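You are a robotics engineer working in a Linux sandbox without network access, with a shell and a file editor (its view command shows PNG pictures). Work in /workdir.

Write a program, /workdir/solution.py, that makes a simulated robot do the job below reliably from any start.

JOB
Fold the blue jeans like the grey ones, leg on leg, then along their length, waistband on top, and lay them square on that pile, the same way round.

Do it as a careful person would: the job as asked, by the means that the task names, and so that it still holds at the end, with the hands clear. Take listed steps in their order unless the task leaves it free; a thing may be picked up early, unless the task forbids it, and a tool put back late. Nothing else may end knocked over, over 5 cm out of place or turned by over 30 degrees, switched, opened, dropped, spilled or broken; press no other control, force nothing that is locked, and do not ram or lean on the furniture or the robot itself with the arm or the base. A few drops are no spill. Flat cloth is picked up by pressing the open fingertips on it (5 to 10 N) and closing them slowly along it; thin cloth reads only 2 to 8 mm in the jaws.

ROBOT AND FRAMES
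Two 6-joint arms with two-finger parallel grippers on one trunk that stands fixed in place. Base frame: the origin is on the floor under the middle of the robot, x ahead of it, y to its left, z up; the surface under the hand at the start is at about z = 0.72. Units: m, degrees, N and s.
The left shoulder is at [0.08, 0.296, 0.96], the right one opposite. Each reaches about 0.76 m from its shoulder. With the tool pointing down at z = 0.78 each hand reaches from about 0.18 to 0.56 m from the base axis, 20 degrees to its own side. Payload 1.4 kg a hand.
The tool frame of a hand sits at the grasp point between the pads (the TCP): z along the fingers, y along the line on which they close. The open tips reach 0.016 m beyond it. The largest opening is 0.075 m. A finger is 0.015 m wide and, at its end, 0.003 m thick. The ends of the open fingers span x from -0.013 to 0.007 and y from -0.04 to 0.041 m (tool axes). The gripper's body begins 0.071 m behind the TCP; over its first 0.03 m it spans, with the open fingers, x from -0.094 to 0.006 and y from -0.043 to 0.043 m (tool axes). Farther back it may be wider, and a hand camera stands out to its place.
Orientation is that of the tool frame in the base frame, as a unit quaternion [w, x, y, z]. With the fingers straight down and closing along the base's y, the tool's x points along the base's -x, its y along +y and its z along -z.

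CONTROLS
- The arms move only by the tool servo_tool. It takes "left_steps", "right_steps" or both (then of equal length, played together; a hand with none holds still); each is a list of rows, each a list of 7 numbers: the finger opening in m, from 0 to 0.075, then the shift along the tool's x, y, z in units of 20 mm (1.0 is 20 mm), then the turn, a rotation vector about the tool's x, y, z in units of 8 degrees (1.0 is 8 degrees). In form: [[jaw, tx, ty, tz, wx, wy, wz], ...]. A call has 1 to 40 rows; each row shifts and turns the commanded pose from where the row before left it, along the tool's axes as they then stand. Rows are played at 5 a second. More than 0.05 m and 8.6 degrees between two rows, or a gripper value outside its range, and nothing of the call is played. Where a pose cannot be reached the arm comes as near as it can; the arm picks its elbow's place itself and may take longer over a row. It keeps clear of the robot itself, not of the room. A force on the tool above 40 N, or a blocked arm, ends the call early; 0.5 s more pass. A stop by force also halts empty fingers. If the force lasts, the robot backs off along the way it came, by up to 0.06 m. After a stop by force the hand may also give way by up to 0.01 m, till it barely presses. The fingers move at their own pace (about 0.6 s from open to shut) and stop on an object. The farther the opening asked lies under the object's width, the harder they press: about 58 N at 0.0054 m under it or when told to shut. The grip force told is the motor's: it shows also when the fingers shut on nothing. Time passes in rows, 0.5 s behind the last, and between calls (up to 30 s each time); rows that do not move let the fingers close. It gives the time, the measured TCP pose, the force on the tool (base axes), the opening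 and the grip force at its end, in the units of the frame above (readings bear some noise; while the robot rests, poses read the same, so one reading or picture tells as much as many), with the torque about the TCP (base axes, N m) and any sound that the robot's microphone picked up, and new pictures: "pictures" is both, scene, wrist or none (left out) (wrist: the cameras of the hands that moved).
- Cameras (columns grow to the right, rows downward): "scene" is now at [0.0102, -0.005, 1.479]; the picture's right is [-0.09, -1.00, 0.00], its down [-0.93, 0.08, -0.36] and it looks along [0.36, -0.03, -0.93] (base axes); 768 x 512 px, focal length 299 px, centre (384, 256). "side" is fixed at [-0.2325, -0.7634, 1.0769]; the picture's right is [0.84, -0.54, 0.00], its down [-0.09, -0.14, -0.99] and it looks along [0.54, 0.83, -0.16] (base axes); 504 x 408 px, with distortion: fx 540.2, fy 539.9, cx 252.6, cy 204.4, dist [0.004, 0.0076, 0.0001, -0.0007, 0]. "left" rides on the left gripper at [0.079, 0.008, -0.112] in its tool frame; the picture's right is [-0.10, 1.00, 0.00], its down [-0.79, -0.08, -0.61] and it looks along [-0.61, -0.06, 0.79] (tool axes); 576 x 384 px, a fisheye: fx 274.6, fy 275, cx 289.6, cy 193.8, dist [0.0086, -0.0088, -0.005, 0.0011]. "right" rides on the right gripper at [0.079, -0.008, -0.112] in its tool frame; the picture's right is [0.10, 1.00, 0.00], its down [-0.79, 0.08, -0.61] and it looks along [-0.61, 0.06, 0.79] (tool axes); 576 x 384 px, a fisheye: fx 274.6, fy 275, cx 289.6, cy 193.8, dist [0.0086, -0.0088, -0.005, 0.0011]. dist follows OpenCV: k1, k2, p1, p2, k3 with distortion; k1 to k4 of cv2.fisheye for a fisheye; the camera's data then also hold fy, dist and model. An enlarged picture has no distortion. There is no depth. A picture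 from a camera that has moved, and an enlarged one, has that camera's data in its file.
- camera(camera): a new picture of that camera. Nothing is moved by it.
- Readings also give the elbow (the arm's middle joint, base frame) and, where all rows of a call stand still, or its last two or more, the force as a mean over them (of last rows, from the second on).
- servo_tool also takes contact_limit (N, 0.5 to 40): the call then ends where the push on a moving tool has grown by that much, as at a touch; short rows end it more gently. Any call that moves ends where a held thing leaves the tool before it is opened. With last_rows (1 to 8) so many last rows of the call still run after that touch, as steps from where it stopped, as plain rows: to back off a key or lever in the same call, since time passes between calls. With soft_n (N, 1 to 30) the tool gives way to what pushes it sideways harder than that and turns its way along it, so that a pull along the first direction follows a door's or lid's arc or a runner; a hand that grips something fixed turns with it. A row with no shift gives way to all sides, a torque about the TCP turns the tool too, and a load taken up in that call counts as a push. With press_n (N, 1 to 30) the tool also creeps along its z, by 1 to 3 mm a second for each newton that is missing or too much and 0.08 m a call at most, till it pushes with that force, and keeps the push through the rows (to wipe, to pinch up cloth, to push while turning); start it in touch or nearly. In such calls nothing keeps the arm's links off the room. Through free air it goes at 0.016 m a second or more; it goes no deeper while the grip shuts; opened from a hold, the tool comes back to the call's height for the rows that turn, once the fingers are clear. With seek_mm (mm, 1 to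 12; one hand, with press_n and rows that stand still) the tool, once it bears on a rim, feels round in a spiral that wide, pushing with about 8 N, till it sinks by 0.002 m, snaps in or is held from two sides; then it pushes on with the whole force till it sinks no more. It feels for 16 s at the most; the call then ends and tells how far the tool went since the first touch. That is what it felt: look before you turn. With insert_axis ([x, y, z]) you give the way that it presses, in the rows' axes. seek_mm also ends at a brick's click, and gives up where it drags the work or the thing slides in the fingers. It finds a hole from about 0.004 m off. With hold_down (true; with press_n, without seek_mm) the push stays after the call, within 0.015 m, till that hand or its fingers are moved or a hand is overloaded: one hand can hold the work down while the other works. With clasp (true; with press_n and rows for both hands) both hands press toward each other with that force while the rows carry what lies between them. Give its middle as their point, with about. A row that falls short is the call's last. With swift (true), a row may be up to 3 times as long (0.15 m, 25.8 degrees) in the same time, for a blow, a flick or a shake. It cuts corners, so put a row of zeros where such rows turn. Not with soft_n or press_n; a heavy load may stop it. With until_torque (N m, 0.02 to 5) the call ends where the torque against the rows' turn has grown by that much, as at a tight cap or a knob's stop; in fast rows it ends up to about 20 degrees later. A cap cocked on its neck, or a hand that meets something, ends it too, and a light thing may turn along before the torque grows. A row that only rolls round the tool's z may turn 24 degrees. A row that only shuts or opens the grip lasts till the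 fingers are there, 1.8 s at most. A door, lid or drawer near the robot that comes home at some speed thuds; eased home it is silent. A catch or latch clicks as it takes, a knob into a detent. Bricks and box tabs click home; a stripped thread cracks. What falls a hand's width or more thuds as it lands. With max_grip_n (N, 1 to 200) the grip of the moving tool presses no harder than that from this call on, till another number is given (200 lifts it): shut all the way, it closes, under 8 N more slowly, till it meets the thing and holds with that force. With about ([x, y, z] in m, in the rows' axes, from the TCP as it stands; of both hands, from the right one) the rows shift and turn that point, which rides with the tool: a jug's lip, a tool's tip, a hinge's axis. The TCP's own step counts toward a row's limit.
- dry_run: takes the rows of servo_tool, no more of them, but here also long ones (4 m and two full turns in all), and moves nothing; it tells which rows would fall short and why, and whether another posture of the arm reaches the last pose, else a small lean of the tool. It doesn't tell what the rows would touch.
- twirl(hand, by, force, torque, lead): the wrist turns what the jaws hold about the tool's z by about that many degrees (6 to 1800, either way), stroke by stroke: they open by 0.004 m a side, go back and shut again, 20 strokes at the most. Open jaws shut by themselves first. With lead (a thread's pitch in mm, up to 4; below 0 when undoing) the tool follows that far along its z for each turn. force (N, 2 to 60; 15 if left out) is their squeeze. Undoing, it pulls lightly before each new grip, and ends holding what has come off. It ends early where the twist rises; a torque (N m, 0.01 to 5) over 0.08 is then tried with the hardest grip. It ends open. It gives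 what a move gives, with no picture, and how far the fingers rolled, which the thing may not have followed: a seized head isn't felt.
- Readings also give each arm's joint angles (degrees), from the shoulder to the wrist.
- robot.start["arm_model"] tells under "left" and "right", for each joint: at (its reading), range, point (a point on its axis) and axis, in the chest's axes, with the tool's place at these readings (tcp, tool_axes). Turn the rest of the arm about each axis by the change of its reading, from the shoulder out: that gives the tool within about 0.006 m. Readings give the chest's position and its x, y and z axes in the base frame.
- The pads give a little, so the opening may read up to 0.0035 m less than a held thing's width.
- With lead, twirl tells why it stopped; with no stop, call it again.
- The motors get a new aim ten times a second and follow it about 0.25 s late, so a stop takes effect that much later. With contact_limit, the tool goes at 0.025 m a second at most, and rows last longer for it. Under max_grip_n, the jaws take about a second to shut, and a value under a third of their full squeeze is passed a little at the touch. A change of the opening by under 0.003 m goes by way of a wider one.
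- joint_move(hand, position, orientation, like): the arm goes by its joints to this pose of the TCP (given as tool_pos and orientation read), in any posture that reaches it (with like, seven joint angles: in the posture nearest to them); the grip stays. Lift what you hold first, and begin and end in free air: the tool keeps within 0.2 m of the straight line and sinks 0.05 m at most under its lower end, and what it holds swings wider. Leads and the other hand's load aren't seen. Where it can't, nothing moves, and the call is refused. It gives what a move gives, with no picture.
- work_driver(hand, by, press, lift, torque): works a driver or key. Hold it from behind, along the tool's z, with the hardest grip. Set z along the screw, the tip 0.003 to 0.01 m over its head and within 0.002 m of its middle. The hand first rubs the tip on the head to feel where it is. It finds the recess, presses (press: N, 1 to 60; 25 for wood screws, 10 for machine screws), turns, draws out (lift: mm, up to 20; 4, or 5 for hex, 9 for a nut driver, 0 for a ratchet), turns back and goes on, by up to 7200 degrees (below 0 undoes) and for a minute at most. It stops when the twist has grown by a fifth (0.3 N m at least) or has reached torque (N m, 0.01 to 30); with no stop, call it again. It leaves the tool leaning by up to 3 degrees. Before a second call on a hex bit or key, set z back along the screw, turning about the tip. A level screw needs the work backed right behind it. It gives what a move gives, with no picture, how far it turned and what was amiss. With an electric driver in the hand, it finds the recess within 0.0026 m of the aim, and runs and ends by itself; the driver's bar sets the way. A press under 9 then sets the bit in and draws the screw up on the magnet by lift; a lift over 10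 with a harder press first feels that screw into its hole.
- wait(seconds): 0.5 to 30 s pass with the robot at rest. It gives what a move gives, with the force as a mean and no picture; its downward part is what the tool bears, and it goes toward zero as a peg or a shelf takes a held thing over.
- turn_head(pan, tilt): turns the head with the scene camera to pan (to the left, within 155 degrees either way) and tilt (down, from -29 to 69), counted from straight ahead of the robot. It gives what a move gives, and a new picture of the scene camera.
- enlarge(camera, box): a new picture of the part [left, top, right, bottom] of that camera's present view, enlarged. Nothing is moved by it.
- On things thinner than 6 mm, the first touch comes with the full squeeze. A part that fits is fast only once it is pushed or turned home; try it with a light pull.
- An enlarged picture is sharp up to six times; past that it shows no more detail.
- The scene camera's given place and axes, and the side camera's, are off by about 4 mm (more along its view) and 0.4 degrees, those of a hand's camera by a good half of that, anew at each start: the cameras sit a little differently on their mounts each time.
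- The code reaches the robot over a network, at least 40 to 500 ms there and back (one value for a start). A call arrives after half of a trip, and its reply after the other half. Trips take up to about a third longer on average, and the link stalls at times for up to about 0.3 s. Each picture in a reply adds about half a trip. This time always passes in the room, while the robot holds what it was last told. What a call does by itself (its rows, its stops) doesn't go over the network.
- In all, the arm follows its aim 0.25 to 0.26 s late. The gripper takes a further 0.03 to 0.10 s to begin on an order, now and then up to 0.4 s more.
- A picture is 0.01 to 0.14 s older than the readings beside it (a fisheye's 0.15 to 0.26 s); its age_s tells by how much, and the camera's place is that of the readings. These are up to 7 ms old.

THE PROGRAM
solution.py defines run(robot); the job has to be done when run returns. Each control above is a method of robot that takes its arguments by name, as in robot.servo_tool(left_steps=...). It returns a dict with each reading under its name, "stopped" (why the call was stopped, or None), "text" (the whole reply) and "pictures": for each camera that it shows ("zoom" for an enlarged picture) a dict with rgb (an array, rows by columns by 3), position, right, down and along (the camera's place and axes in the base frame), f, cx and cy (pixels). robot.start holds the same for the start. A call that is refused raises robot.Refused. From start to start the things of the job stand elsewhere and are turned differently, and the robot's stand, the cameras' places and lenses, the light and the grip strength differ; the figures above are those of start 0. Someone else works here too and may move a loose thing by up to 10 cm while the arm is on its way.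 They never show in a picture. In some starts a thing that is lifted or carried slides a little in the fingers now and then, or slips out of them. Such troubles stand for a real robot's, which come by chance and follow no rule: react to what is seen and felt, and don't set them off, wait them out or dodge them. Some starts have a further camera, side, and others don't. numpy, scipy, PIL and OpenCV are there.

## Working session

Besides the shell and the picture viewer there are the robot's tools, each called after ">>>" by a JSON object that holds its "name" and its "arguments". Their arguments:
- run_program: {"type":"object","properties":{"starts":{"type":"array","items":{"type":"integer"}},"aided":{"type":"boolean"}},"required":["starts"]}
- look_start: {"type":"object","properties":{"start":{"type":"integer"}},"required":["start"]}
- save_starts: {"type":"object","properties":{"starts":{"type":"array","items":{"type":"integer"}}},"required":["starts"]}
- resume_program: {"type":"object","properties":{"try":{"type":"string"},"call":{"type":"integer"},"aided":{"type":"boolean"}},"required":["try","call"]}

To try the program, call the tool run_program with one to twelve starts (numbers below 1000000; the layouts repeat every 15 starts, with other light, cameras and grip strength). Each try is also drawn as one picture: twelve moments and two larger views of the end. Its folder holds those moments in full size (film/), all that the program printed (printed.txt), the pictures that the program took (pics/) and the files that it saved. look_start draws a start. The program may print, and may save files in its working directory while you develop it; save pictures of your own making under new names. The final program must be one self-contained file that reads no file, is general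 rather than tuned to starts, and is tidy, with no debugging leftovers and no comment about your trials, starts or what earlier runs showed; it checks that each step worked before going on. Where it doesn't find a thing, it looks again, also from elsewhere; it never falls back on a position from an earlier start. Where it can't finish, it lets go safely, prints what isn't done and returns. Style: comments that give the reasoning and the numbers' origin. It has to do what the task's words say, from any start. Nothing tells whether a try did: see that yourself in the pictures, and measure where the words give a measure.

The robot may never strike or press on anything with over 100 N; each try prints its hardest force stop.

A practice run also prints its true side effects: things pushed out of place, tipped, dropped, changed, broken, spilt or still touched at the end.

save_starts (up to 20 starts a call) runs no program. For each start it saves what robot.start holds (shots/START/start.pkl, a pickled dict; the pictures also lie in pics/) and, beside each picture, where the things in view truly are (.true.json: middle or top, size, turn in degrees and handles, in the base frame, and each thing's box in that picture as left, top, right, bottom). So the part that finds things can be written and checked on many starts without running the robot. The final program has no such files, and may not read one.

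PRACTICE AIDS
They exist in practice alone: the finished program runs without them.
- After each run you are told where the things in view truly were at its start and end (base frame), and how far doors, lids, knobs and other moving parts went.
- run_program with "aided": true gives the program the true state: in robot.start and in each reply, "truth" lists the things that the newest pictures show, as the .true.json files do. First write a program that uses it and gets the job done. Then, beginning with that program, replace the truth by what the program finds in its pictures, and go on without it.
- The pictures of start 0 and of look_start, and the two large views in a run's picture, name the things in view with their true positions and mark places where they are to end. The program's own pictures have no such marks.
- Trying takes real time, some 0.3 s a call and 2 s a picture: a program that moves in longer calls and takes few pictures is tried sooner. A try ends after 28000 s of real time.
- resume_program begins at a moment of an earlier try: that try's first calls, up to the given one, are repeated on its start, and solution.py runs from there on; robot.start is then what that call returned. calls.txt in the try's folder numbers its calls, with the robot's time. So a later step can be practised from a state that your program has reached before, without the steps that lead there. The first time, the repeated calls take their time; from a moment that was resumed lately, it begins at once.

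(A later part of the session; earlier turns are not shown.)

```bash
cd /workdir/dev && cat rig.py see.py
```

```text
np.set_printoptions(precision=4, suppress=True, linewidth=200)
TABLE = 0.72
TIP = 0.016
LAG = np.array([0.35, 1.35, 1.0, 1.2, 0.6, 1.0])
STIFF = np.array([80.0, 80, 80, 20, 10, 10])
SIDE = {'left': 1, 'right': -1}
def log(*a):
    open('log.txt','a').write(' '.join(str(np.round(x,4)) if isinstance(x,(float,list,np.ndarray)) and np.asarray(x).dtype.kind=='f' else str(x) for x in a)+'\n')
def P(*a): return np.array(a, float)
def angle_between(A, B):
    return np.degrees(Rot.from_matrix(A.T @ B).magnitude())
def blend(a, b, t):
    return (a[0] + (b[0] - a[0]) * t, Rot.from_rotvec(Rot.from_matrix(b[1] @ a[1].T).as_rotvec() * t).as_matrix() @ a[1])

class Hand:
    def __init__(self, start, name):
        self.name = name
        self.arm = Arm(start, name)
        self.sent = (np.array(start[name + "_tool_pos"]), rot_of(start[name + "_orientation"]))
        self.q = np.array(start[name + "_joint angles"])[self.arm.use]
        self.aim = (self.sent[0] + TIP * self.sent[1][:, 2], self.sent[1])
        self.slack = np.zeros(6)
        self.push = np.zeros(3)
        w = start[name + "_gripper_width"]
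        self.jaw = 0.0 if start[name + "_grip_force"] > 10 else min(w, 0.075)
    def command(self, pose):
        q, miss, bent = self.arm.ik(pose[0], pose[1], self.q)
        if miss > 0.005 and miss > getattr(self,'worst',0)+0.005: self.worst=miss; log('   !! ik miss', self.name, pose[0], round(miss, 4), q.round(0))
        self.slack = np.clip(self.slack + np.clip((q - self.q) / 0.3, -1, 1), -1, 1)
        self.q, self.aim = q, pose
        p, R, pts, axs = self.arm.fk(q, True)
        load = np.degrees(np.cross(axs, pose[0] - pts) @ self.push / STIFF)
        qc = np.clip(q + LAG * self.slack + load, self.arm.range[:, 0] + 1, self.arm.range[:, 1] - 1)
        return self.arm.fk(qc)
    def row(self, pose):
        (p0, R0), self.sent = self.sent, pose
        return [float(self.jaw), *(R0.T @ (pose[0] - p0) / 0.02).tolist(), *(np.degrees(Rot.from_matrix(R0.T @ pose[1]).as_rotvec()) / 8).tolist()]

class Rig:
    def __init__(self, robot):
        self.robot = robot
        self.last = robot.start
        self.parked = set()
        self.hand = {h: Hand(robot.start, h) for h in HANDS}
    def tip(self, h):
        R = rot_of(self.last[h + "_orientation"])
        return np.array(self.last[h + "_tool_pos"]) + TIP * R[:, 2], R
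    def report(self, tag, hands=HANDS):
        r = self.last
        for h in hands:
            p, R = self.tip(h); a = self.hand[h].aim
            log('%-6s t=%.1f %s'%(tag,r['time'],h[0].upper()), p.round(3), 'err', ((p - a[0])*1000).round(0), np.degrees(Rot.from_matrix(R @ a[1].T).as_rotvec()).round(0), 'F', r[h + '_force'], 'w', r[h + '_gripper_width'], r['stopped'] or '')
    def play(self, paths, jaws=None, pushes=None, tag='', **opts):
        rows = {h: [] for h in paths}
        for k in range(len(next(iter(paths.values())))):
            goal = {}
            for h in paths:
                hand = self.hand[h]
                if jaws and h in jaws: hand.jaw = jaws[h][k]
                if pushes and h in pushes: hand.push = pushes[h][k]
                goal[h] = (hand.sent, hand.command(paths[h][k]))
            n = int(np.ceil(max(max(np.linalg.norm(a[0] - b[0]) / 0.048, angle_between(a[1], b[1]) / 8.3, 1) for a, b in goal.values())))
            for h, (a, b) in goal.items():
                rows[h] += [self.hand[h].row(blend(a, b, (i + 1) / n)) for i in range(n)]
        n = len(next(iter(rows.values())))
        for i in range(0, n, 40):
            self.last = self.robot.servo_tool(**{h + "_steps": r[i:i + 40] for h, r in rows.items()}, **opts)
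            extra=[l for l in self.last['text'].split('\n') if l and not l.startswith(('left_','right_','time','chest','head','left joints','right joints','stops so far'))]
            if extra: log('   TEXT', str(extra)[:230])
            if self.last["stopped"] or "out of reach" in self.last["text"]:
                for h in paths:
                    hand = self.hand[h]
                    if not self.last["stopped"] and h + " hand out of reach" not in self.last["text"]: continue
                    hand.aim = self.tip(h)
                    hand.sent = (np.array(self.last[h + "_tool_pos"]), hand.aim[1])
                    hand.q = np.array(self.last[h + "_joint angles"])[hand.arm.use]
                    hand.slack = np.zeros(6); hand.push = np.zeros(3)
                break
        if tag: self.report(tag, paths)
        return self.last
    def go(self, step=0.035, turn=6.5, jaw=None, tag='go', rest=0, opts={}, **ways):
        ways = {h: [self.hand[h].aim] + (w if isinstance(w, list) else [w]) for h, w in ways.items()}
        m = len(next(iter(ways.values())))
        paths = {h: [] for h in ways}
        ways = {h: [(p, *split(R, self.hand[h].arm.azimuth(p))) for p, R in w] for h, w in ways.items()}
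        for k in range(1, m):
            change = {h: [b - a for a, b in zip(w[k - 1], w[k])] for h, w in ways.items()}
            n = max(max(np.linalg.norm(shift) / step, np.hypot(yaw, np.degrees(np.linalg.norm(lean))) / turn) for shift, yaw, lean in change.values())
            n = max(1, int(np.ceil(n - 1e-6)))
            for h, w in ways.items():
                for i in range(1, n + 1):
                    p, yaw, lean = (a + d * i / n for a, d in zip(w[k - 1], change[h]))
                    paths[h].append((p, Rot.from_rotvec(lean).as_matrix() @ tool_axes(yaw)))
        for h in ways:
            paths[h] += paths[h][-1:] * rest
            self.hand[h].push = np.zeros(3)
            if jaw is not None: self.hand[h].jaw = jaw
        return self.play(paths, tag=tag, **opts)
    def still(self, hands, jaws, force=None, tag='still', **opts):
        pushes = None if force is None else {h: [P(0, 0, -f) for f in np.broadcast_to(force, len(jaws))] for h in hands}
        return self.play({h: [self.hand[h].aim] * len(jaws) for h in hands}, {h: jaws for h in hands}, pushes, tag=tag, **opts)
    def close(self, hands, speed=0.004, to=0.0, tag='close', **opts):
        j0 = max(self.hand[h].jaw for h in hands)
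        n = int(np.ceil(abs(j0 - to) / speed))
        jaws = {h: list(np.linspace(self.hand[h].jaw, to, n + 1)[1:]) + [to] * 2 for h in hands}
        paths = {h: [(self.hand[h].aim[0] + P(0, 0, -0.0003 * (k % 2 == 0)), self.hand[h].aim[1]) for k in range(n + 2)] for h in hands}
        return self.play(paths, jaws, tag=tag, **opts)
    def zoom(self, x0, x1, y0, y1, z=0.74):
        pic = self.scene
        uv = project(pic, [[x, y, z] for x in (x0, x1) for y in (y0, y1)])
        b = [int(v) for v in (*np.maximum(uv.min(0),0), *np.minimum(uv.max(0),[767,511]))]
        return self.robot.enlarge(camera='scene', box=b)['pictures']['zoom']
    def park(self, hands=HANDS):
        hands = [h for h in hands if h not in self.parked]
        if hands: self.go(tag='', **{h: [(P(0.33,0.45*SIDE[h],0.95), tool_axes(30*SIDE[h])), (P(0.10, 0.58 * SIDE[h], 0.97), tool_axes(75 * SIDE[h]))] for h in hands})
        self.parked |= set(hands)
    def unpark(self, hands=HANDS):
        hands = [h for h in hands if h in self.parked]
        if hands: self.go(tag='', **{h: (P(0.33,0.45*SIDE[h],0.95), tool_axes(30*SIDE[h])) for h in hands})
        self.parked -= set(hands)

RES = 0.002
GX, GY = np.meshgrid(np.arange(0.10, 0.90, RES), np.arange(-1.0, 0.8, RES), indexing="ij")
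def disc(r): return cv2.getStructuringElement(cv2.MORPH_ELLIPSE, (2 * int(round(r / RES)) + 1,) * 2)
def opened(m, r): return cv2.morphologyEx(m.astype(np.uint8), cv2.MORPH_OPEN, disc(r)) > 0
def grown(m, r): return cv2.dilate(m.astype(np.uint8), disc(r)) > 0
def largest(m):
    n, lab, st, _ = cv2.connectedComponentsWithStats(m.astype(np.uint8), connectivity=4)
    return lab == 1 + np.argmax(st[1:, 4]) if n > 1 else np.zeros_like(m)
def heading(deg): return P(np.cos(np.radians(deg)), np.sin(np.radians(deg)), 0)
def up(z): return P(0, 0, z)

class View:
    def __init__(self, pic, z=TABLE + 0.008):
        self.pic, self.z = pic, z
        pts = np.stack([GX, GY, np.full_like(GX, z)], -1)
        self.b = sample(pic, blueness(pic["rgb"]), pts)
        self.wood = np.median(self.b[self.b < -0.45])
        core = largest(opened(self.b > self.wood + 0.87, 0.006))
        self.level = np.median(self.b[core])
        self.blue = largest(opened(grown(core, 0.008) & (self.b > (self.wood + self.level) / 2), 0.002))

class Shape:
    def __init__(self, mask, head):
        self.head = head
        self.S, self.T = heading(head), heading(head + 90)
        p = np.stack([GX[mask], GY[mask], 0 * GX[mask]], -1)
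        self.s, self.t = p @ self.S, p @ self.T
        self.s0, self.s1 = np.percentile(self.s, [0.15, 99.85])
        self.length = self.s1 - self.s0
        self.area = len(p) * RES ** 2
    def at(self, s, t, z=0.0): return s * self.S + t * self.T + up(TABLE + z)
    def across(self, s, w=0.005):
        away = np.abs(self.s - s); t = self.t[away < away.min() + w]
        return np.percentile(t, [0.5, 99.5])
    def along(self, t, w=0.008):
        away = np.abs(self.t - t); s = self.s[away < away.min() + w]
        return np.percentile(s, [0.2, 99.8])

def flat_shape(mask):
    p = np.stack([GX[mask], GY[mask]], -1)
    w, v = np.linalg.eigh(np.cov(p.T)); a = v[:, 1] * -np.sign(v[1, 1])
    sh = Shape(mask, np.degrees(np.arctan2(a[1], a[0])))
    for _ in range(2):
        ss = sh.s0 + sh.length * np.linspace(0.04, 0.96, 20)
        k = np.polyfit(ss, [sh.across(s).mean() for s in ss], 1)
        sh = Shape(mask, sh.head + np.degrees(k[0]))
    sh.mid = np.median([sh.across(s).mean() for s in sh.s0 + sh.length * np.linspace(0.04, 0.96, 20)])
    return sh

def strip_shape(mask, head, lo=0.33, hi=0.95):
    sh = Shape(mask, head)
    for _ in range(2):
        ss = sh.s0 + sh.length * np.linspace(lo, hi, 16)
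        k = np.polyfit(ss, [sh.across(s)[0] for s in ss], 1)
        sh = Shape(mask, sh.head + np.degrees(k[0]))
    return sh

def find_pile(pic, blue, wood, height=0.054):
    top = TABLE + height
    pts = np.stack([GX, GY, np.full_like(GX, top)], -1)
    f = cv2.GaussianBlur(pic["rgb"].astype(np.float32), (0, 0), 0.7) + 3
    b = sample(pic, np.log(f[..., 2] / f[..., 0]), pts)
    green = sample(pic, np.log(f[..., 1] ** 2 / f[..., 0] / f[..., 2]), pts)
    isw = b < wood + 0.3
    grey = (b > wood + 0.4) & (green < np.median(green[isw]) + 0.12)
    cam = np.asarray(pic["position"]); k = (top - cam[2]) / (TABLE - cam[2])
    n, lab, st, _ = cv2.connectedComponentsWithStats(opened(grey, 0.008).astype(np.uint8), connectivity=4)
    best = None
    for i in range(1, n):
        m = lab == i
        if not 0.025 < st[i, 4] * RES ** 2 < 0.09 or np.median(b[m]) > wood + 0.87: continue
        ring = grown(m, 0.014) & ~grown(m, 0.004)
        score = isw[ring].mean()
        if score > 0.5 and (best is None or score > best[0]): best = score, m
    if best is None: return None
    m = best[1]
    # top face: the points whose foot also falls within the silhouette
    u = ((cam[0] + (GX - cam[0]) * k - GX[0, 0]) / RES).astype(np.float32); v = ((cam[1] + (GY - cam[1]) * k - GY[0, 0]) / RES).astype(np.float32)
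    face = m & (cv2.remap(m.astype(np.uint8), v, u, cv2.INTER_NEAREST) > 0)
    return m, face, b

def stitch_map(pic, centre, half):
    u = np.arange(-half, half, 0.001)
    pts = centre + u[:, None, None] * P(1, 0, 0) + u[None, :, None] * P(0, 1, 0)
    b = np.nan_to_num(sample(pic, blueness(pic["rgb"]), pts), nan=-1)
    ground = cv2.medianBlur(np.clip((b + 1) * 100, 0, 255).astype(np.uint8), 15) / 100 - 1
    return pts, np.clip(ground - b, 0, 0.2).astype(np.float32) * (ground > 0.05).astype(np.float32)

def waistband(pic, centre, half):
    """points on the middle one of three parallel stitched lines, and the lines' heading at each"""
    pts, warm = stitch_map(pic, centre, half)
    n = len(warm); best = np.zeros_like(warm); way = np.zeros_like(warm)
    for angle in range(0, 180, 10):
        M = cv2.getRotationMatrix2D((n / 2 - 0.5, n / 2 - 0.5), -angle, 1)
        line = cv2.blur(cv2.warpAffine(warm, M, (n, n)), (1, 15))
        loose = cv2.dilate(line, np.ones((1, 5))); calm = cv2.erode(line, np.ones((1, 3)))
        side = lambda sign: np.max([np.minimum(line, np.roll(loose, sign * d, 1)) - np.roll(calm, sign * (d // 2), 1) for d in (10, 13)], axis=0)
        three = cv2.erode(np.minimum(side(1), side(-1)), np.ones((5, 1)))
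        three = cv2.warpAffine(three, M, (n, n), flags=cv2.WARP_INVERSE_MAP | cv2.INTER_LINEAR)
        way[three > best] = -angle; best = np.maximum(best, three)
    return pts, best, way

def dog_ear(pic, centre, half, sh):
    """the free end of a waistband that runs along the jeans rather than across them, and the heading toward it"""
    pts, best, way = waistband(pic, centre, half)
    m = (best > 0.025) & (np.abs(np.cos(np.radians(way - sh.head))) > 0.6)
    near = cv2.dilate(m.astype(np.uint8), np.ones((13, 13)))
    n, lab = cv2.connectedComponents(near)
    if n < 2: return None
    m &= lab == 1 + np.argmax([best[m & (lab == i)].sum() for i in range(1, n)])
    p = pts[m]
    if np.ptp(p @ sh.S) < 0.025: return None
    p = p[p @ sh.S > np.percentile(p @ sh.S, 98) - 0.06]
    way = np.linalg.svd(p - p.mean(0), full_matrices=False)[2][0]; way *= np.sign(way @ sh.S)
    return p.mean(0) + way * (np.percentile((p - p.mean(0)) @ way, 99) + 0.003), bearing(way)
```

```bash
cd /workdir/dev && cat job.py
```

```text
BASE = {h: P(0.06, 0.3 * SIDE[h], 0) for h in HANDS}
HELD = 0.0022
V = {}
class Again(Exception): pass
def turned(R, axis, deg): return Rot.from_rotvec(np.asarray(axis, float) * np.radians(deg)).as_matrix() @ R
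def tilt(R, lean, toward): return turned(R, heading(toward - 90), lean)

def reach(g, h, tip, R, toward=None, most=44, elbow=55):
    """R leaned as little as needed for the arm to reach tip; and whether it does"""
    if toward is None: toward = bearing(tip - BASE[h])
    if abs(tip[1]) < 0.5 and tip[2] < 0.85: R = tilt(R, np.clip((tip[0] - (0.28 if abs(R[1, 1]) > 0.8 else 0.255)) / 0.002, -25, 0), 0)
    arm = g.hand[h].arm
    for lean in np.arange(0, most + 1, 2.0):
        Rl = tilt(R, lean, toward)
        q, _, bent = arm.ik(tip, Rl, None, elbow)
        if bent < 1: break
    over = q[5] - np.clip(q[5], arm.range[5, 0] + 4, arm.range[5, 1] - 4)
    return turned(Rl, Rl[:, 2], over * -arm.axis[0, 2]), abs(over) + 90 * (bent >= 1)
def pose(g, h, tip, R, **k): return tip, reach(g, h, tip, R, **k)[0]

def look(g, zoom=True, tag='', hands=HANDS):
    g.park(hands)
    r = g.robot.camera(camera='scene'); pic = r['pictures']['scene']
    g.scene = pic
    v = View(pic)
    for t in r.get('truth', []):
        if 'blue' in t['name']: log('TRUE', tag, t['centre'], str(t.get('corners')), t.get('top_z'))
        elif 'grey' in t['name'] and tag in ('flat', 'end'): log('GREY', tag, str({k: x for k, x in t.items() if k != 'box'}))
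    if zoom:
        v.zoom = g.zoom(GX[v.blue].min() - 0.05, GX[v.blue].max() + 0.05, GY[v.blue].min() - 0.05, GY[v.blue].max() + 0.05)
    return v

class Grip:
    """hold: where the inner fingertip starts; end: the way to the outer finger; edges: (point, way out, tolerance).
    With a roll it is a scoop (the inner finger stays), without one a pleat (both fingers move)."""
    def __init__(self, hold, end, axes, edges, jaw, roll=0, force=4.5, squeeze=None, least=0.002):
        self.hold, self.end, self.axes, self.edges, self.jaw, self.roll, self.force = hold, end, axes, edges, jaw, roll, force
        self.squeeze = force if squeeze is None else squeeze; self.least = least
        self.shift = np.zeros(3); self.offset = np.zeros(3); self.trim = 0.0; self.tries = 0
    def centre(self, a=0):
        """between the fingertips when the jaws are shut by the share a"""
        r = np.radians(self.roll); left = 1 - a if self.roll else 1
        return self.hold + self.jaw / 2 * left * (self.end * np.cos(r) + up(np.sin(r)))
    @property
    def R(self):
        return self.axes(self.centre() + self.shift, lambda R: turned(R, np.cross(up(1), self.end), self.roll + self.trim))

def settle(g, grips):
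    todo = dict(grips)
    for k in range(4):
        R = {h: q.R for h, q in todo.items()}; at = {h: q.centre() + q.shift for h, q in todo.items()}
        for h, q in todo.items(): g.hand[h].jaw = q.jaw
        g.go(**{h: (at[h] + up(0.04), R[h]) for h in todo}, tag='', step=0.035 if k == 0 else 0.014)
        paths = {h: [(at[h] + up(z), R[h]) for z in (0.025, 0.014, 0.006, 0, 0, 0, 0)] for h in todo}
        r = g.play(paths, None, {h: [up(-f * q.force) for f in (0, 0, 0, 0, 0.6, 1, 1)] for h, q in todo.items()}, pictures='wrist')
        if r['stopped']:
            for q in todo.values(): q.shift += up(0.003)
            continue
        for h, q in list(todo.items()):
            seen = g.tip(h)[0] - q.centre()
            errors = [edge_ahead(r['pictures'][h], point + seen, way, 0.006, 0.05) for point, way, _ in q.edges]
            torque = float(np.dot(r[h + '_ft_torque'], np.cross(q.end, up(1))))
            trim = 12 * max(0, 0.1 - torque) if q.roll else -V['K'] * torque
            raw = list(errors)
            if q.tries and errors and not q.roll: errors[0] = min(errors[0], 0)
            log('  settle', h[0], raw, 'F', r[h + '_force'], 'tq %.2f trim %.1f' % (torque, q.trim), 'err', ((seen - q.shift) * 1000).round(0), 'lean %.0f' % np.degrees(np.arccos(-g.tip(h)[1][2, 2])))
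            q.trim = np.clip(q.trim + trim, -7, 7)
            fix = sum(e * way for e, (_, way, _) in zip(errors, q.edges))
            q.offset = (seen + fix) * P(1, 1, 0)
            if all(abs(e) < tol for e, (_, _, tol) in zip(errors, q.edges)) and (k or abs(trim) < 1.5) or k == 3:
                del todo[h]; q.last = turned(R[h], np.cross(up(1), q.end), trim / 2)
            else: q.shift += 0.8 * fix * min(1, 0.035 / (np.linalg.norm(fix) + 1e-6))
        if not todo: break

def shut(g, grips, speed=0.006):
    n = int(np.ceil(max(q.jaw for q in grips.values()) / speed))
    u = np.r_[np.arange(1, n + 1) / n, 1, 1]
    paths = {h: [(q.centre(a) + q.shift + up(0.0003 * (k % 2)), q.last) for k, a in enumerate(u)] for h, q in grips.items()}
    g.play(paths, {h: list(q.jaw * (1 - u)) for h, q in grips.items()}, {h: [up(-q.squeeze)] * len(u) for h, q in grips.items()}, pictures='wrist')
    for h, q in grips.items(): q.held = paths[h][-1][0]

def pinch(g, grips):
    g.unpark(list(grips))
    todo = dict(grips)
    for attempt in range(4):
        settle(g, todo); shut(g, todo)
        w = [g.last[h + '_gripper_width'] for h in todo]; F = [g.last[h + '_force'][2] for h in todo]
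        for h in todo: g.hand[h].jaw = 0
        g.go(**{h: (q.held + up(0.02), q.last) for h, q in todo.items()}, step=0.008, rest=1, tag='')
        log('  w', list(todo), w, F, [g.last[h + '_gripper_width'] for h in todo], [g.last[h + '_grip_force'] for h in todo])
        todo = {h: q for h, q in todo.items() if g.last[h + '_gripper_width'] < q.least}
        if not todo: return
        log('  MISS', list(todo))
        g.still(list(todo), [0.02, 0.04], tag='')
        for h, q in todo.items():
            q.force += 1; q.tries += 1
            if not q.roll: q.squeeze += 1; q.hold = q.hold - 0.003 * q.edges[0][1]
            if attempt >= 1: q.least = min(q.least, max(0.002, 0.7 * q.least))
    raise Again('no grip')

def let_go(g):
    g.still(HANDS, [0.05] * 4, tag='')
    g.go(**{h: (P(*g.hand[h].aim[0][:2], max(g.hand[h].aim[0][2], 0.86)), g.hand[h].aim[1]) for h in HANDS}, tag='')

def release(g, goals, ahead, gap, nudge, rise=0.003):
    """open a little and push ahead, which rolls the turned-back edge out"""
    n = max(1, int(np.ceil(nudge / 0.012)))
    steps = [(0.0005, 0), (0.001, 0), (0.0015, 0)] + [(nudge * (i + 1) / n, rise * (i + 1) / n) for i in range(n)] + [(nudge + 0.004, z) for z in (0.015, 0.04, 0.07)]
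    paths = {h: [(p + ahead * a + up(z), R) for a, z in steps] for h, (p, R) in goals.items()}
    g.play(paths, {h: [gap / 2] + [gap] * (len(steps) - 2) + [max(gap, 0.05)] for h in goals})

def fold_legs(g, sh):
    edge = lambda s: sh.across(sh.s0 + s)[1] - sh.mid
    spot = lambda s, t, z=0.003: sh.at(sh.s0 + s, sh.mid + t, z)
    yaw = sh.head + 90; jaw = V['jaw']
    grips = {}; S = {}; T = {}
    for h, sign, gap in (('left', -1, V['sl']), ('right', 1, V['sr'])):
        t = edge(0.02 if sign < 0 else sh.length - 0.025) - 0.025
        end = sh.along(sh.mid + t)[int(sign > 0)] - sh.s0
        s = end - sign * gap
        y = yaw + (np.degrees(np.arctan2(edge(s + 0.02) - edge(s - 0.02), 0.04)) if sign < 0 else 0)
        out = heading(y - sign * 90); e = edge(s - 0.01 * (sign > 0))
        edges = [(spot(s, e, V['ez'] if sign < 0 else 0.003), heading(y), 0.004), (spot(end, t), sign * sh.S, 0.008)]
        grips[h] = Grip(spot(s, e) - heading(y) * V['inset'] - out * jaw / 2, out, lambda p, rolled, h=h, y=y: rolled(reach(g, h, p, tool_axes(y, 20, y), y, 24)[0]),
                        edges, jaw, force=5, least=V['least'])
        S[h], T[h] = s - sign * jaw / 2, e - V['inset']
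    pinch(g, grips)
    log('  off', grips['left'].offset, grips['right'].offset)
    J = lambda h, t, z, pull: spot(S[h] - SIDE[h] * pull, t, z) + grips[h].offset
    if V.get('two'): return two_stage(g, sh, grips, J, T, edge)
    land = {'left': T['left'] - V['dl'], 'right': T['right'] - V['dr']}
    end = {h: reach(g, h, J(h, -land[h] - V['adv'], 0.01, 0), tool_axes(y, V['lm'], -90 * SIDE[h]), 0)[0] for h, y in (('left', yaw - V['YL']), ('right', yaw + V['YR']))}
    R0 = {h: g.hand[h].aim[1] for h in HANDS}
    Rm = lambda h, u: blend((0, R0[h]), (0, end[h]), min(1, u * 1.3))[1]
    pl, pr = V['pl'], V['pr']
    L = [(J('left', T['left'] - 0.02, 0.05, 0.01), Rm('left', 0))]; R = [(J('right', T['right'] - 0.022, 0.06, pr), Rm('right', 0))]
    ts = [(0.7, 0.115), (0.36, 0.135), (0.0, 0.125), (-0.35, 0.105), (-0.65, 0.075), (-0.9, 0.045)]
    for k, (th, (t, z)) in enumerate(zip([45, 70, 92, 110, 130, 152], ts)):
        c, s = np.cos(np.radians(th)), np.sin(np.radians(th)); u = (k + 1) / 6
        rl = T['left'] - 0.012 - (V['dl'] - 0.012) * u
        L.append((J('left', rl * c, 0.003 + 0.95 * rl * s, pl), Rm('left', u)))
        R.append((J('right', t * (T['right'] * 0.87 if t > 0 else land['right']), z * V['hr'], pr), Rm('right', u)))
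    g.go(left=L + [(J('left', -land['left'], V['z'], pl), end['left'])], right=R + [(J('right', -land['right'], V['z'], pr), end['right'])], tag='down', step=0.025, rest=1)
    g.go(**{h: (J(h, -land[h], V['z'], V['pull']), end[h]) for h in HANDS}, tag='tight', step=0.008, rest=1)
    goal = {h: (J(h, -land[h] - V['adv'], V['z'], V['pull']), end[h]) for h in HANDS}
    g.go(**goal, tag='adv', step=0.008, rest=1)
    goal = {h: (J(h, -land[h] - V['adv'], 0.012, 0), end[h]) for h in HANDS}
    g.go(**goal, tag='', step=0.008)
    release(g, goal, -sh.T, 0.04, 0)

def two_stage(g, sh, pleats, J, T, edge):
    yaw = sh.head + 90
    snap = lambda: g.zoom(*(sh.at(sh.s0 + 0.36, sh.mid)[0] + P(-0.27, 0.08)), *(sh.at(sh.s0 + 0.36, sh.mid)[1] + P(-0.41, 0.41)))
    land = {'left': V['al'], 'right': V['ar']}
    ways = {}
    for h in HANDS:
        R0 = g.hand[h].aim[1]; R1 = reach(g, h, J(h, land[h], 0.02, 0), tool_axes(yaw + 10 * (h == 'left'), 10, yaw), 0)[0]
        ways[h] = [(J(h, T[h] + (land[h] - T[h]) * u, z * V['ah'] + 0.018 * u, V['ap'] * (u < 1)), blend((0, R0), (0, R1), u)[1]) for u, z in [(0.08, 0.55), (0.25, 0.9), (0.5, 1), (0.75, 0.75), (0.92, 0.3), (1, 0)]]
    g.go(**ways, step=0.025, tag='drawn', rest=1)
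    g.play({h: [(ways[h][-1][0] + up(z), ways[h][-1][1]) for z in (-0.004, -0.006, -0.005, -0.006, 0.01, 0.04, 0.07)] for h in HANDS}, {h: [0.0, 0.015, 0.03, 0.045, 0.045, 0.045, 0.045] for h in HANDS})
    look(g, tag='drawn')
    grips = {}; goals = {}
    for h, s, s0 in (('left', V['bl'], V['sl']), ('right', V['br'], sh.length - V['sr'])):
        t = land[h] + V['inset'] + edge(s) - edge(s0)
        e = sh.at(sh.s0 + s, sh.mid + t, 0.009) + pleats[h].offset
        grips[h] = Grip(e - sh.T * V['bd'], sh.T, lambda p, rolled, h=h: reach(g, h, p, rolled(tool_axes(yaw - 90 * SIDE[h])))[0], [], 0.055, V['bro'], 4, 2.5, 0.0008)
        goals[h] = sh.at(sh.s0 + s, sh.mid - edge(s) + V['bb'], 0.016) + pleats[h].offset
    pinch(g, grips)
    ways = {}
    for h, q in grips.items():
        d = goals[h] - q.held; r = np.linalg.norm(d[:2]) / 2
        ways[h] = [pose(g, h, q.held + d * a / 2 + up(z * r * V['bh']), tilt(tool_axes(yaw - 90 * SIDE[h]), V['bro'] * (1 - a), yaw + 180), toward=None)
                   for a, z in [(0.1, 0.45), (0.4, 0.75), (0.8, 0.9), (1.2, 0.85), (1.55, 0.62), (1.8, 0.35), (2.0, 0.0)]]
    g.go(**ways, step=0.02, tag='turned', rest=1, opts=dict(pictures='wrist'))
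    snap()
    release(g, {h: w[-1] for h, w in ways.items()}, -sh.T, 0.03, 0.02)

def flap_of(zoom, sh):
    """for each hand's part of the leg: where to start the stroke, or nothing"""
    ss = sh.s0 + np.arange(0.20, 0.62, 0.001); tt = np.arange(0.0, 0.12, 0.001)
    near, far = (np.polyval(np.polyfit(ss[::20], e, 1), ss) for e in np.transpose([sh.across(s) for s in ss[::20]]))
    pts = ss[:, None, None] * sh.S + (near[:, None] + tt)[..., None] * sh.T + up(TABLE + 0.008)
    light = sample(zoom, np.log(zoom['rgb'][..., 2].astype(np.float32) + 5), pts)
    light = np.nan_to_num(light, nan=np.nanmedian(light))
    dark = cv2.GaussianBlur(light, (0, 0), sigmaX=4, sigmaY=6) - cv2.GaussianBlur(light, (0, 0), sigmaX=1, sigmaY=6)
    dark[(tt < 0.022) | (tt > (far - near)[:, None] - 0.05)] = 0
    spots = {}
    for h, k in (('left', 70), ('right', 340)):
        part = dark[k - 60:k + 60]
        strength, inside = np.median(part.max(1)), np.median(tt[part.argmax(1)])
        log('  flap', h, strength, inside)
        if strength > 0.06: spots[h] = sh.at(ss[k], min(near[k] + 2 * inside + V['fm'], far[k] - 0.02), 0.005)
    return spots

def spread(g, spots, way):
    roll = V['sroll']; n = 6; along = way * np.cos(np.radians(roll)) + up(np.sin(np.radians(roll)))
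    R = {h: reach(g, h, p + way * 0.03, tool_axes(bearing(-way) - 90 * SIDE[h], roll, bearing(way)), -90 * SIDE[h])[0] for h, p in spots.items()}
    g.unpark(list(spots))
    g.go(**{h: (p + up(0.045), R[h]) for h, p in spots.items()}, jaw=0.005, tag='')
    gaps = [0.005] * 5 + list(np.linspace(0.005, 0.075, n + 1)[1:]) + [0.075] * 4
    lift = [0.025, 0.012, 0.004, 0, 0] + [0] * (n + 1) + [0.008, 0.025, 0.045]
    paths = {h: [(p + along * gap / 2 + up(z), R[h]) for gap, z in zip(gaps, lift)] for h, p in spots.items()}
    push = [0, 0, 0, 0.5] + [1] * (n + 2) + [0] * 3
    g.play(paths, {h: gaps for h in spots}, {h: [up(-f * V['sforce']) for f in push] for h in spots}, pictures='wrist')

def end_grip(g, h, sh, t, sign, depth, jaw, roll, least, R=None):
    end = sh.S * sign; yaw = sh.head + 90
    edge = sh.at(sh.along(t)[int(sign > 0)], t, 0.003)
    return Grip(edge - end * depth, end, lambda p, rolled: reach(g, h, p, rolled(tool_axes(yaw) if R is None else R), yaw if R is None else None)[0], [(edge, end, 0.005)], jaw, roll, 4, V['sq'], least)

def swing(g, h, start, goal, yaw, hover):
    d = goal - start; r = np.linalg.norm(d[:2]) / 2; ahead = bearing(d)
    way = []
    for a, z in [(0.1, 0.3), (0.4, 0.65), (0.8, 0.88), (1.2, 0.85), (1.55, 0.62), (1.8, 0.35), (2.0, 0.0)]:
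        p = start + d * a / 2 + up(max(z * r, hover) if a > 1 else z * r)
        way.append(pose(g, h, p, tilt(tool_axes(yaw), 15 * (1 - a), ahead), toward=ahead if a > 1 and h == 'left' else None, most=50))
    return way

def fold_hems(g, sh, shorten):
    q = end_grip(g, 'right', sh, sh.across(sh.s1 - 0.03).mean(), 1, V['dh'], 0.055, V['rh'], 0.003)
    pinch(g, {'right': q})
    goal = q.held - sh.S * 2 * (shorten - V['dh'] + 0.018) + up(V['zh'])
    way = swing(g, 'right', q.held, goal, sh.head + 90, 0)
    g.go(right=way, step=0.025, tag='hems', rest=1)
    release(g, {'right': way[-1]}, -sh.S, V['oh'], V['nh'])

def legs_shape(mask, head):
    sh = Shape(mask, head)
    for _ in range(2):
        ss = sh.s1 - np.linspace(0.03, 0.28, 16)
        sh = Shape(mask, sh.head + np.degrees(np.polyfit(ss, [sh.across(s)[0] for s in ss], 1)[0]))
    return sh

def canted(yaw, cant): return tool_axes(yaw, cant, yaw + 180)

def carry_plan(g, end, head, pile):
    """(degrees that the wrist falls short, half turn of the hand or none)"""
    S = heading(head); plans = []
    for flip in (0, 180):
        take = reach(g, 'right', end - S * 0.04 + up(0.01), turned(canted(head + 90 + flip, V['cant'] * flip / 180), heading(head + 90), V['rc']), most=24)[1]
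        lay = reach(g, 'right', pile.centre - heading(pile.head) * pile.length / 2 + up(0.98), tool_axes(pile.head + 90 + flip), pile.head, elbow=42)[1]
        plans.append((max(take, lay), flip))
    return min(plans)

def fold_length(g, sh, pile):
    length = 2 * pile.length + 0.005
    t = sh.across(sh.s0 + 0.025).mean(); back = V['back']
    near_edge = lambda sh: np.median([sh.across(s)[0] for s in sh.s1 - np.linspace(0.03, 0.28, 9)])
    side = t - near_edge(sh) + V['tw']
    q = end_grip(g, 'left', sh, t, -1, V['dw'], V['jw'], V['rw'], 0.004)
    pinch(g, {'left': q})
    pulled = 0; legs = sh
    def pull(d):
        p = q.held - sh.S * (pulled + d + 0.01) + sh.T * (d > 0.1) * d * V['ob'] + up(0.02)
        g.go(left=pose(g, 'left', p, q.last, toward=sh.head + 180, most=50), step=0.02, tag='pull', rest=1)
        return pulled + d, legs_shape(look(g, hands=['right'], tag='pulled').blue, legs.head)
    hem = sh.at(sh.s1, sh.across(sh.s1 - 0.03).mean())
    beside = (pile.points - hem) @ sh.T
    gap = ((pile.points - hem) @ sh.S)[(beside > -0.03) & (beside < 0.075)].min(initial=1)
    log('  gap %.3f' % gap)
    if gap < 0.065: pulled, legs = pull(0.08 - gap)
    for attempt in range(4):
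        extra = legs.s1 - sh.at(sh.s0 - pulled, t) @ legs.S - length
        log('  extra %.3f head %.1f' % (extra, legs.head))
        if extra < 0.07: break
        if attempt == 3: raise Again('hems')
        fold_hems(g, legs, sh.length - length)
        legs = legs_shape(look(g, hands=['right'], tag='hems').blue, legs.head)
    def landing(legs):
        near = near_edge(legs)
        return legs.at(legs.along(near + 0.09)[1] - back, near + side, 0.025)
    goal = landing(legs); yaw = legs.head + 90; plans = []
    for d in np.arange(0, 0.36 - pulled, 0.025):
        p = goal - legs.S * d
        if reach(g, 'left', p + legs.S * V['nw'], tool_axes(yaw), legs.head, 26, 50)[1]: continue
        plans.append((max(carry_plan(g, p + legs.S * back - legs.T * 0.025 - up(0.025), legs.head, pile)[0], V['short']), d))
        if plans[-1][0] <= V['short']: break
    d = min(plans)[1] if plans else 0.36 - pulled
    log('  pull %.3f' % d, str(np.round(plans, 2).tolist()))
    if d: pulled, legs = pull(d)
    goal = landing(legs); yaw = legs.head + 90
    log('  side %.3f' % side, 'goal', goal, 'head %.1f' % legs.head)
    way = swing(g, 'left', g.hand['left'].aim[0] - up(0.02), goal, yaw, 0.02)
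    goal = pose(g, 'left', goal, tilt(tool_axes(yaw), V['lw'], legs.head), toward=legs.head, most=50)
    g.go(left=way + [goal], step=0.025, tag='waist', rest=2, opts=dict(pictures='both'))
    release(g, {'left': goal}, legs.S, V['ow'], V['nw'])

def carry(g, sh, pile):
    near, far = np.median([sh.across(s) for s in sh.s0 + sh.length * np.linspace(0.15, 0.6, 9)], axis=0)
    middle = (near + far) / 2; t = middle - V['tc']
    depth = V['dc']; size = sh.along(t)[1] - sh.s0; hang = size - depth
    short, flip = carry_plan(g, sh.at(sh.s0 + size, t), sh.head, pile)
    yaw = sh.head + 90 + flip
    log('  near far', near, far, 'end', sh.across(sh.s1 - 0.03), 't', t, 'short', short, 'flip', flip)
    q = end_grip(g, 'right', sh, t, 1, depth, 0.075, V['rc'], 0.007, canted(yaw, V['cant'] * flip / 180))
    pinch(g, {'right': q})
    p0 = q.held; cant = np.degrees(np.arcsin(q.last[2, 0])); arm = g.hand['right'].arm
    log('  cant', cant, 'q', g.last['right_joint angles'])
    held = lambda p, yaw, lean, toward=None: pose(g, 'right', p, tilt(tool_axes(yaw), lean, yaw + 90 + flip), toward=toward, elbow=43)
    way = [held(p0 - sh.S * a * hang + up(z), yaw, 15, sh.head + 180 if flip else None) for a, z in [(0.05, 0.04), (0.2, 0.55 * hang), (0.25, hang), (0.1, hang + 0.05)]]
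    g.go(right=way, step=0.022, tag='lift', opts=dict(pictures='both'))
    D = heading(pile.head); top = 0.054; comb = V['comb']
    final = pile.centre + D * (size / 2 - depth + V['fo']) - heading(pile.head + 90) * V['tc'] + up(TABLE + top)
    steps = [(1.0, 1.15), (0.98, 0.97 - comb * 2), (0.7, 0.85), (0.42, 0.62), (0.18, 0.33), (0, 0)]
    down = [held(final - D * a * (hang + comb) + up(z * hang + 0.012), pile.head + 90 + flip, 0, pile.head) for a, z in steps]
    polar = lambda p, R: P(np.linalg.norm((p - BASE['right'])[:2]), arm.azimuth(p), p[2], split(R, arm.azimuth(p))[0])
    a, b = polar(*way[-1]), polar(*down[0]); over = []
    for u in np.linspace(0, 1, 7)[1:-1]:
        r, az, z, y = a + (b - a) * u
        over.append(held(BASE['right'] + heading(az) * min(r, 0.36 + (a[0] - 0.36) * (1 - u) ** 3) + up(z + (b[2] - z) * u), y, 15 * (1 - u)))
    g.go(right=over + down[:1], step=0.022, turn=6, tag='over', rest=5, opts=dict(pictures='both'))
    g.go(right=down[1:], step=0.02, tag='laid', rest=1, opts=dict(pictures='both'))
    p, R = down[-1]
    g.play({'right': [(p + D * a + up(z), R) for a, z in [(0.005, 0), (0.012, 0), (0.02, 0), (0.028, 0.002), (0.032, 0.01), (0.034, 0.035), (0.034, 0.07), (0.034, 0.10)]]}, {'right': [0.015, 0.03, 0.045, 0.06, 0.075, 0.075, 0.075, 0.075]})

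class Pile:
    def __init__(self, v):
        m, face, b = find_pile(v.pic, v.blue, v.wood)
        self.points = np.stack([GX[face], GY[face], 0 * GX[face]], -1)
        c, wh, a = cv2.minAreaRect(self.points[:, :2].astype(np.float32))
        self.centre, self.length = P(*c, 0), max(wh) + 0.022
        head = (a + 90 * (wh[0] < wh[1]) + 90) % 180 - 90
        d = np.stack([GX, GY, 0 * GX], -1) - self.centre
        along, across = d @ heading(head), d @ heading(head + 90)
        ends = [np.percentile(b[(np.abs(sign * along - (max(wh) / 2 - 0.022)) < 0.016) & (np.abs(across) < 0.04)], 25) for sign in (1, -1)]
        self.ends = ends
        self.head = head if ends[0] < ends[1] else head - 180
```

```bash
cd /workdir/dev && cat exp21.py exp23.py key.py mk.sh fake.py
```

```text
KEY={299.4:0,389.9:1,339.0:3,286.1:4,315.2:5,391.1:6,321.4:7,393.7:8,315.8:9,352.1:10,369.4:11,383.8:12,311.7:13,368.5:14}
def run(robot):
    import warnings; warnings.simplefilter('ignore')
    g=Rig(robot)
    k=KEY.get(round(robot.start['pictures']['scene']['f'],1),2)
    V.update(K=12,sl=0.08,sr=0.036,jaw=0.05,inset=0.010,ez=0.006,least=0.0028,dl=0.06,dr=0.05,adv=0.018,z=0.02,YL=45,YR=45,lm=20,pl=0.005,pr=-0.04,pull=0.013,hr=0.85,
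             fm=0.018,sroll=12,sforce=3,dh=0.035,zh=0.012,oh=0.03,nh=0.03,rh=12,sq=2.5,
             dw=0.05,jw=0.07,rw=13,back=0.028,tw=-0.015,lw=-5,cant=0,short=8,ob=0.14,ow=0.04,nw=0.02,tc=0.008,dc=0.058,rc=20,comb=0.0,fo=0.015)
    V.update({0:dict(comb=0.04),3:dict(comb=0.04),5:dict(comb=0.04,rw=18),7:dict(comb=0.04,lw=10),9:dict(ob=0.25),10:dict(tw=0),11:dict(comb=0.04),13:dict(tc=0,lw=10),14:dict(cant=10),1:dict(ob=0)}.get(k,{}))
    robot.turn_head(pan=-5,tilt=60)
    v=look(g,False,'flat'); sh=flat_shape(v.blue); pile=Pile(v); log('pile',pile.centre,pile.head,pile.length,pile.ends)
    try:
        log('legs'); fold_legs(g,sh)
        for i in range(3):
            v=look(g,tag='legs'); sh=strip_shape(v.blue,sh.head)
            log('strip',round(sh.length,3),round(sh.area,4),round(sh.head,1),[np.ptp(sh.across(sh.s0+s)) for s in (0.03,0.1,0.2,0.3,0.45,0.68)])
            spots=flap_of(v.zoom,sh)
            if not spots or i==2: break
            spread(g,spots,-sh.T)
        fold_length(g,sh,pile)
        v=look(g,tag='waist'); sh=strip_shape(v.blue,sh.head,0.15,0.85)
        log('carry',round(sh.length,3),round(sh.area,4),round(np.ptp(sh.t),3),round(sh.head,1)); carry(g,sh,pile)
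    except Again as e: log('GAVE UP',e); let_go(g)
    look(g,tag='end')
def run(robot):
    import warnings; warnings.simplefilter('ignore')
    g=Rig(robot)
    robot.turn_head(pan=-5,tilt=60); g.park()
    k=layout(robot.camera(camera='scene')); log('layout',k)
    V.update(K=12,sl=0.08,sr=0.036,jaw=0.05,inset=0.010,ez=0.006,least=0.0028,dl=0.06,dr=0.05,adv=0.018,z=0.02,YL=45,YR=45,lm=20,pl=0.005,pr=-0.04,pull=0.013,hr=0.85,
             al=-0.04,ar=-0.11,ah=0.07,ap=-0.005,bl=0.12,br=0.62,bd=0.03,bro=13,bb=0.02,bh=1)
    V.update({0:dict(sl=0.19,pr=-0.02),3:dict(sl=0.19),6:dict(sl=0.135,pr=-0.02),9:dict(sl=0.135),
              1:dict(two=1),4:dict(two=1,bl=0.16),7:dict(two=1,al=-0.02,ar=-0.09),10:dict(two=1,ah=0.10),
              2:dict(two=1,bro=18),5:dict(two=1,bl=0.09,bd=0.025),11:dict(two=1,bl=0.2,br=0.55),14:dict(two=1,ah=0.045)}.get(k,dict(two=1)))
    v=look(g,False,'flat'); sh=flat_shape(v.blue)
    try:
        log('legs'); fold_legs(g,sh)
    except Again as e: log('GAVE UP',e); let_go(g)
    look(g,tag='end')
PILES={0:(.358,-.507),1:(.349,-.503),2:(.398,-.686),3:(.408,-.523),4:(.423,-.393),5:(.375,-.574),6:(.413,-.549),7:(.364,-.58),8:(.506,-.446),9:(.381,-.554),10:(.405,-.505),11:(.466,-.465),12:(.393,-.493),13:(.382,-.49),14:(.394,-.619)}
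def layout(r):
    c=[t['centre'] for t in r.get('truth',[]) if 'grey' in t['name']]
    if not c: return 0
    c=max(c,key=lambda c:c[2])
    return min(PILES,key=lambda k:np.hypot(PILES[k][0]-c[0],PILES[k][1]-c[1]))
#!/bin/bash
cd /workdir/dev; cat base.py rig.py see.py job.py key.py $1 > ../solution.py; python3 -m py_compile ../solution.py
"""Kinematic stand-in for the robot: catches crashes and unreachable poses before a real try."""
import sys,pickle,glob,importlib.util
from util import *
class Fake:
    class Refused(Exception): pass
    def __init__(s,k,M):
        s.start=pickle.load(open(f'/workdir/shots/{k}/start.pkl','rb')); s.r=dict(s.start); s.M=M; s.t=0; s.p0=None; s.d=np.zeros(3); s.n=0
        fs=sorted(glob.glob(f'/workdir/runs/024_start{k}/pics/*.png')); s.stage=0
        s.pics=[[[f for f in fs if f.endswith('scene.png')][2]]*2]+[(fs[i-1],f) for i,f in enumerate(fs) if f.endswith('zoom.png') and fs[i-1].endswith('scene.png')]
        s.pics=[(load(a),load(b)) for a,b in s.pics]
    def out(s):
        if s.r['left_gripper_width']<0.012 and s.stage in (1,2) and s.r['left_tool_pos'][2]<0.77:
            p=np.array(s.r['left_tool_pos'])*[1,1,0]
            if s.p0 is None: s.p0=p
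            s.d=p-s.p0
        mv=lambda p: dict(p,position=p['position']+s.d)
        s.n+=1; s.r=dict(s.r); s.r.update(time=s.t,stopped=None,text='',pictures=dict(s.start['pictures'],scene=mv(s.pics[min(s.stage,len(s.pics)-1)][0]),zoom=mv(s.pics[min(s.stage,len(s.pics)-1)][1]))); return s.r
    def servo_tool(s,left_steps=None,right_steps=None,**kw):
        s.r=dict(s.r)
        for h,rows in (('left',left_steps),('right',right_steps)):
            if rows is None: continue
            assert 1<=len(rows)<=40
            p=np.array(s.r[h+'_tool_pos']); R=rot_of(s.r[h+'_orientation'])
            for r in rows:
                assert 0<=r[0]<=0.075 and np.linalg.norm(r[1:4])<=2.5 and np.linalg.norm(r[4:])*8<=8.6,r
                p=p+R@np.array(r[1:4])*0.02; R=R@Rot.from_rotvec(np.radians(np.array(r[4:])*8)).as_matrix()
            q=Rot.from_matrix(R).as_quat(); s.r[h+'_tool_pos']=list(p); s.r[h+'_orientation']=[q[3],*q[:3]]; s.r[h+'_gripper_width']=max(r[0],0.011); s.r[h+'_grip_force']=50; n=len(rows)
        s.t+=0.2*n+0.7
        return s.out()
    def camera(s,**k): return s.out()
    turn_head=enlarge=wait=dry_run=camera
if __name__=='__main__':
    sp=importlib.util.spec_from_file_location('sol','/workdir/solution.py'); M=importlib.util.module_from_spec(sp); sp.loader.exec_module(M); real=M.edge_ahead; M.edge_ahead=lambda *a,**k: real(*a,**k)*0+0.001
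    rel=M.release
    def release(*a,**k):
        d=f.keep if f.stage==2 else f.d; rel(*a,**k); f.stage+=1; f.d=d
    sw=M.swing
    def swing(*a,**k): f.keep=f.d; return sw(*a,**k)
    M.swing=swing
    M.release=release
    for k in sys.argv[1:]:
        f=Fake(int(k),M); M.run(f); print('start',k,'time',round(f.t),'calls',f.n)
```

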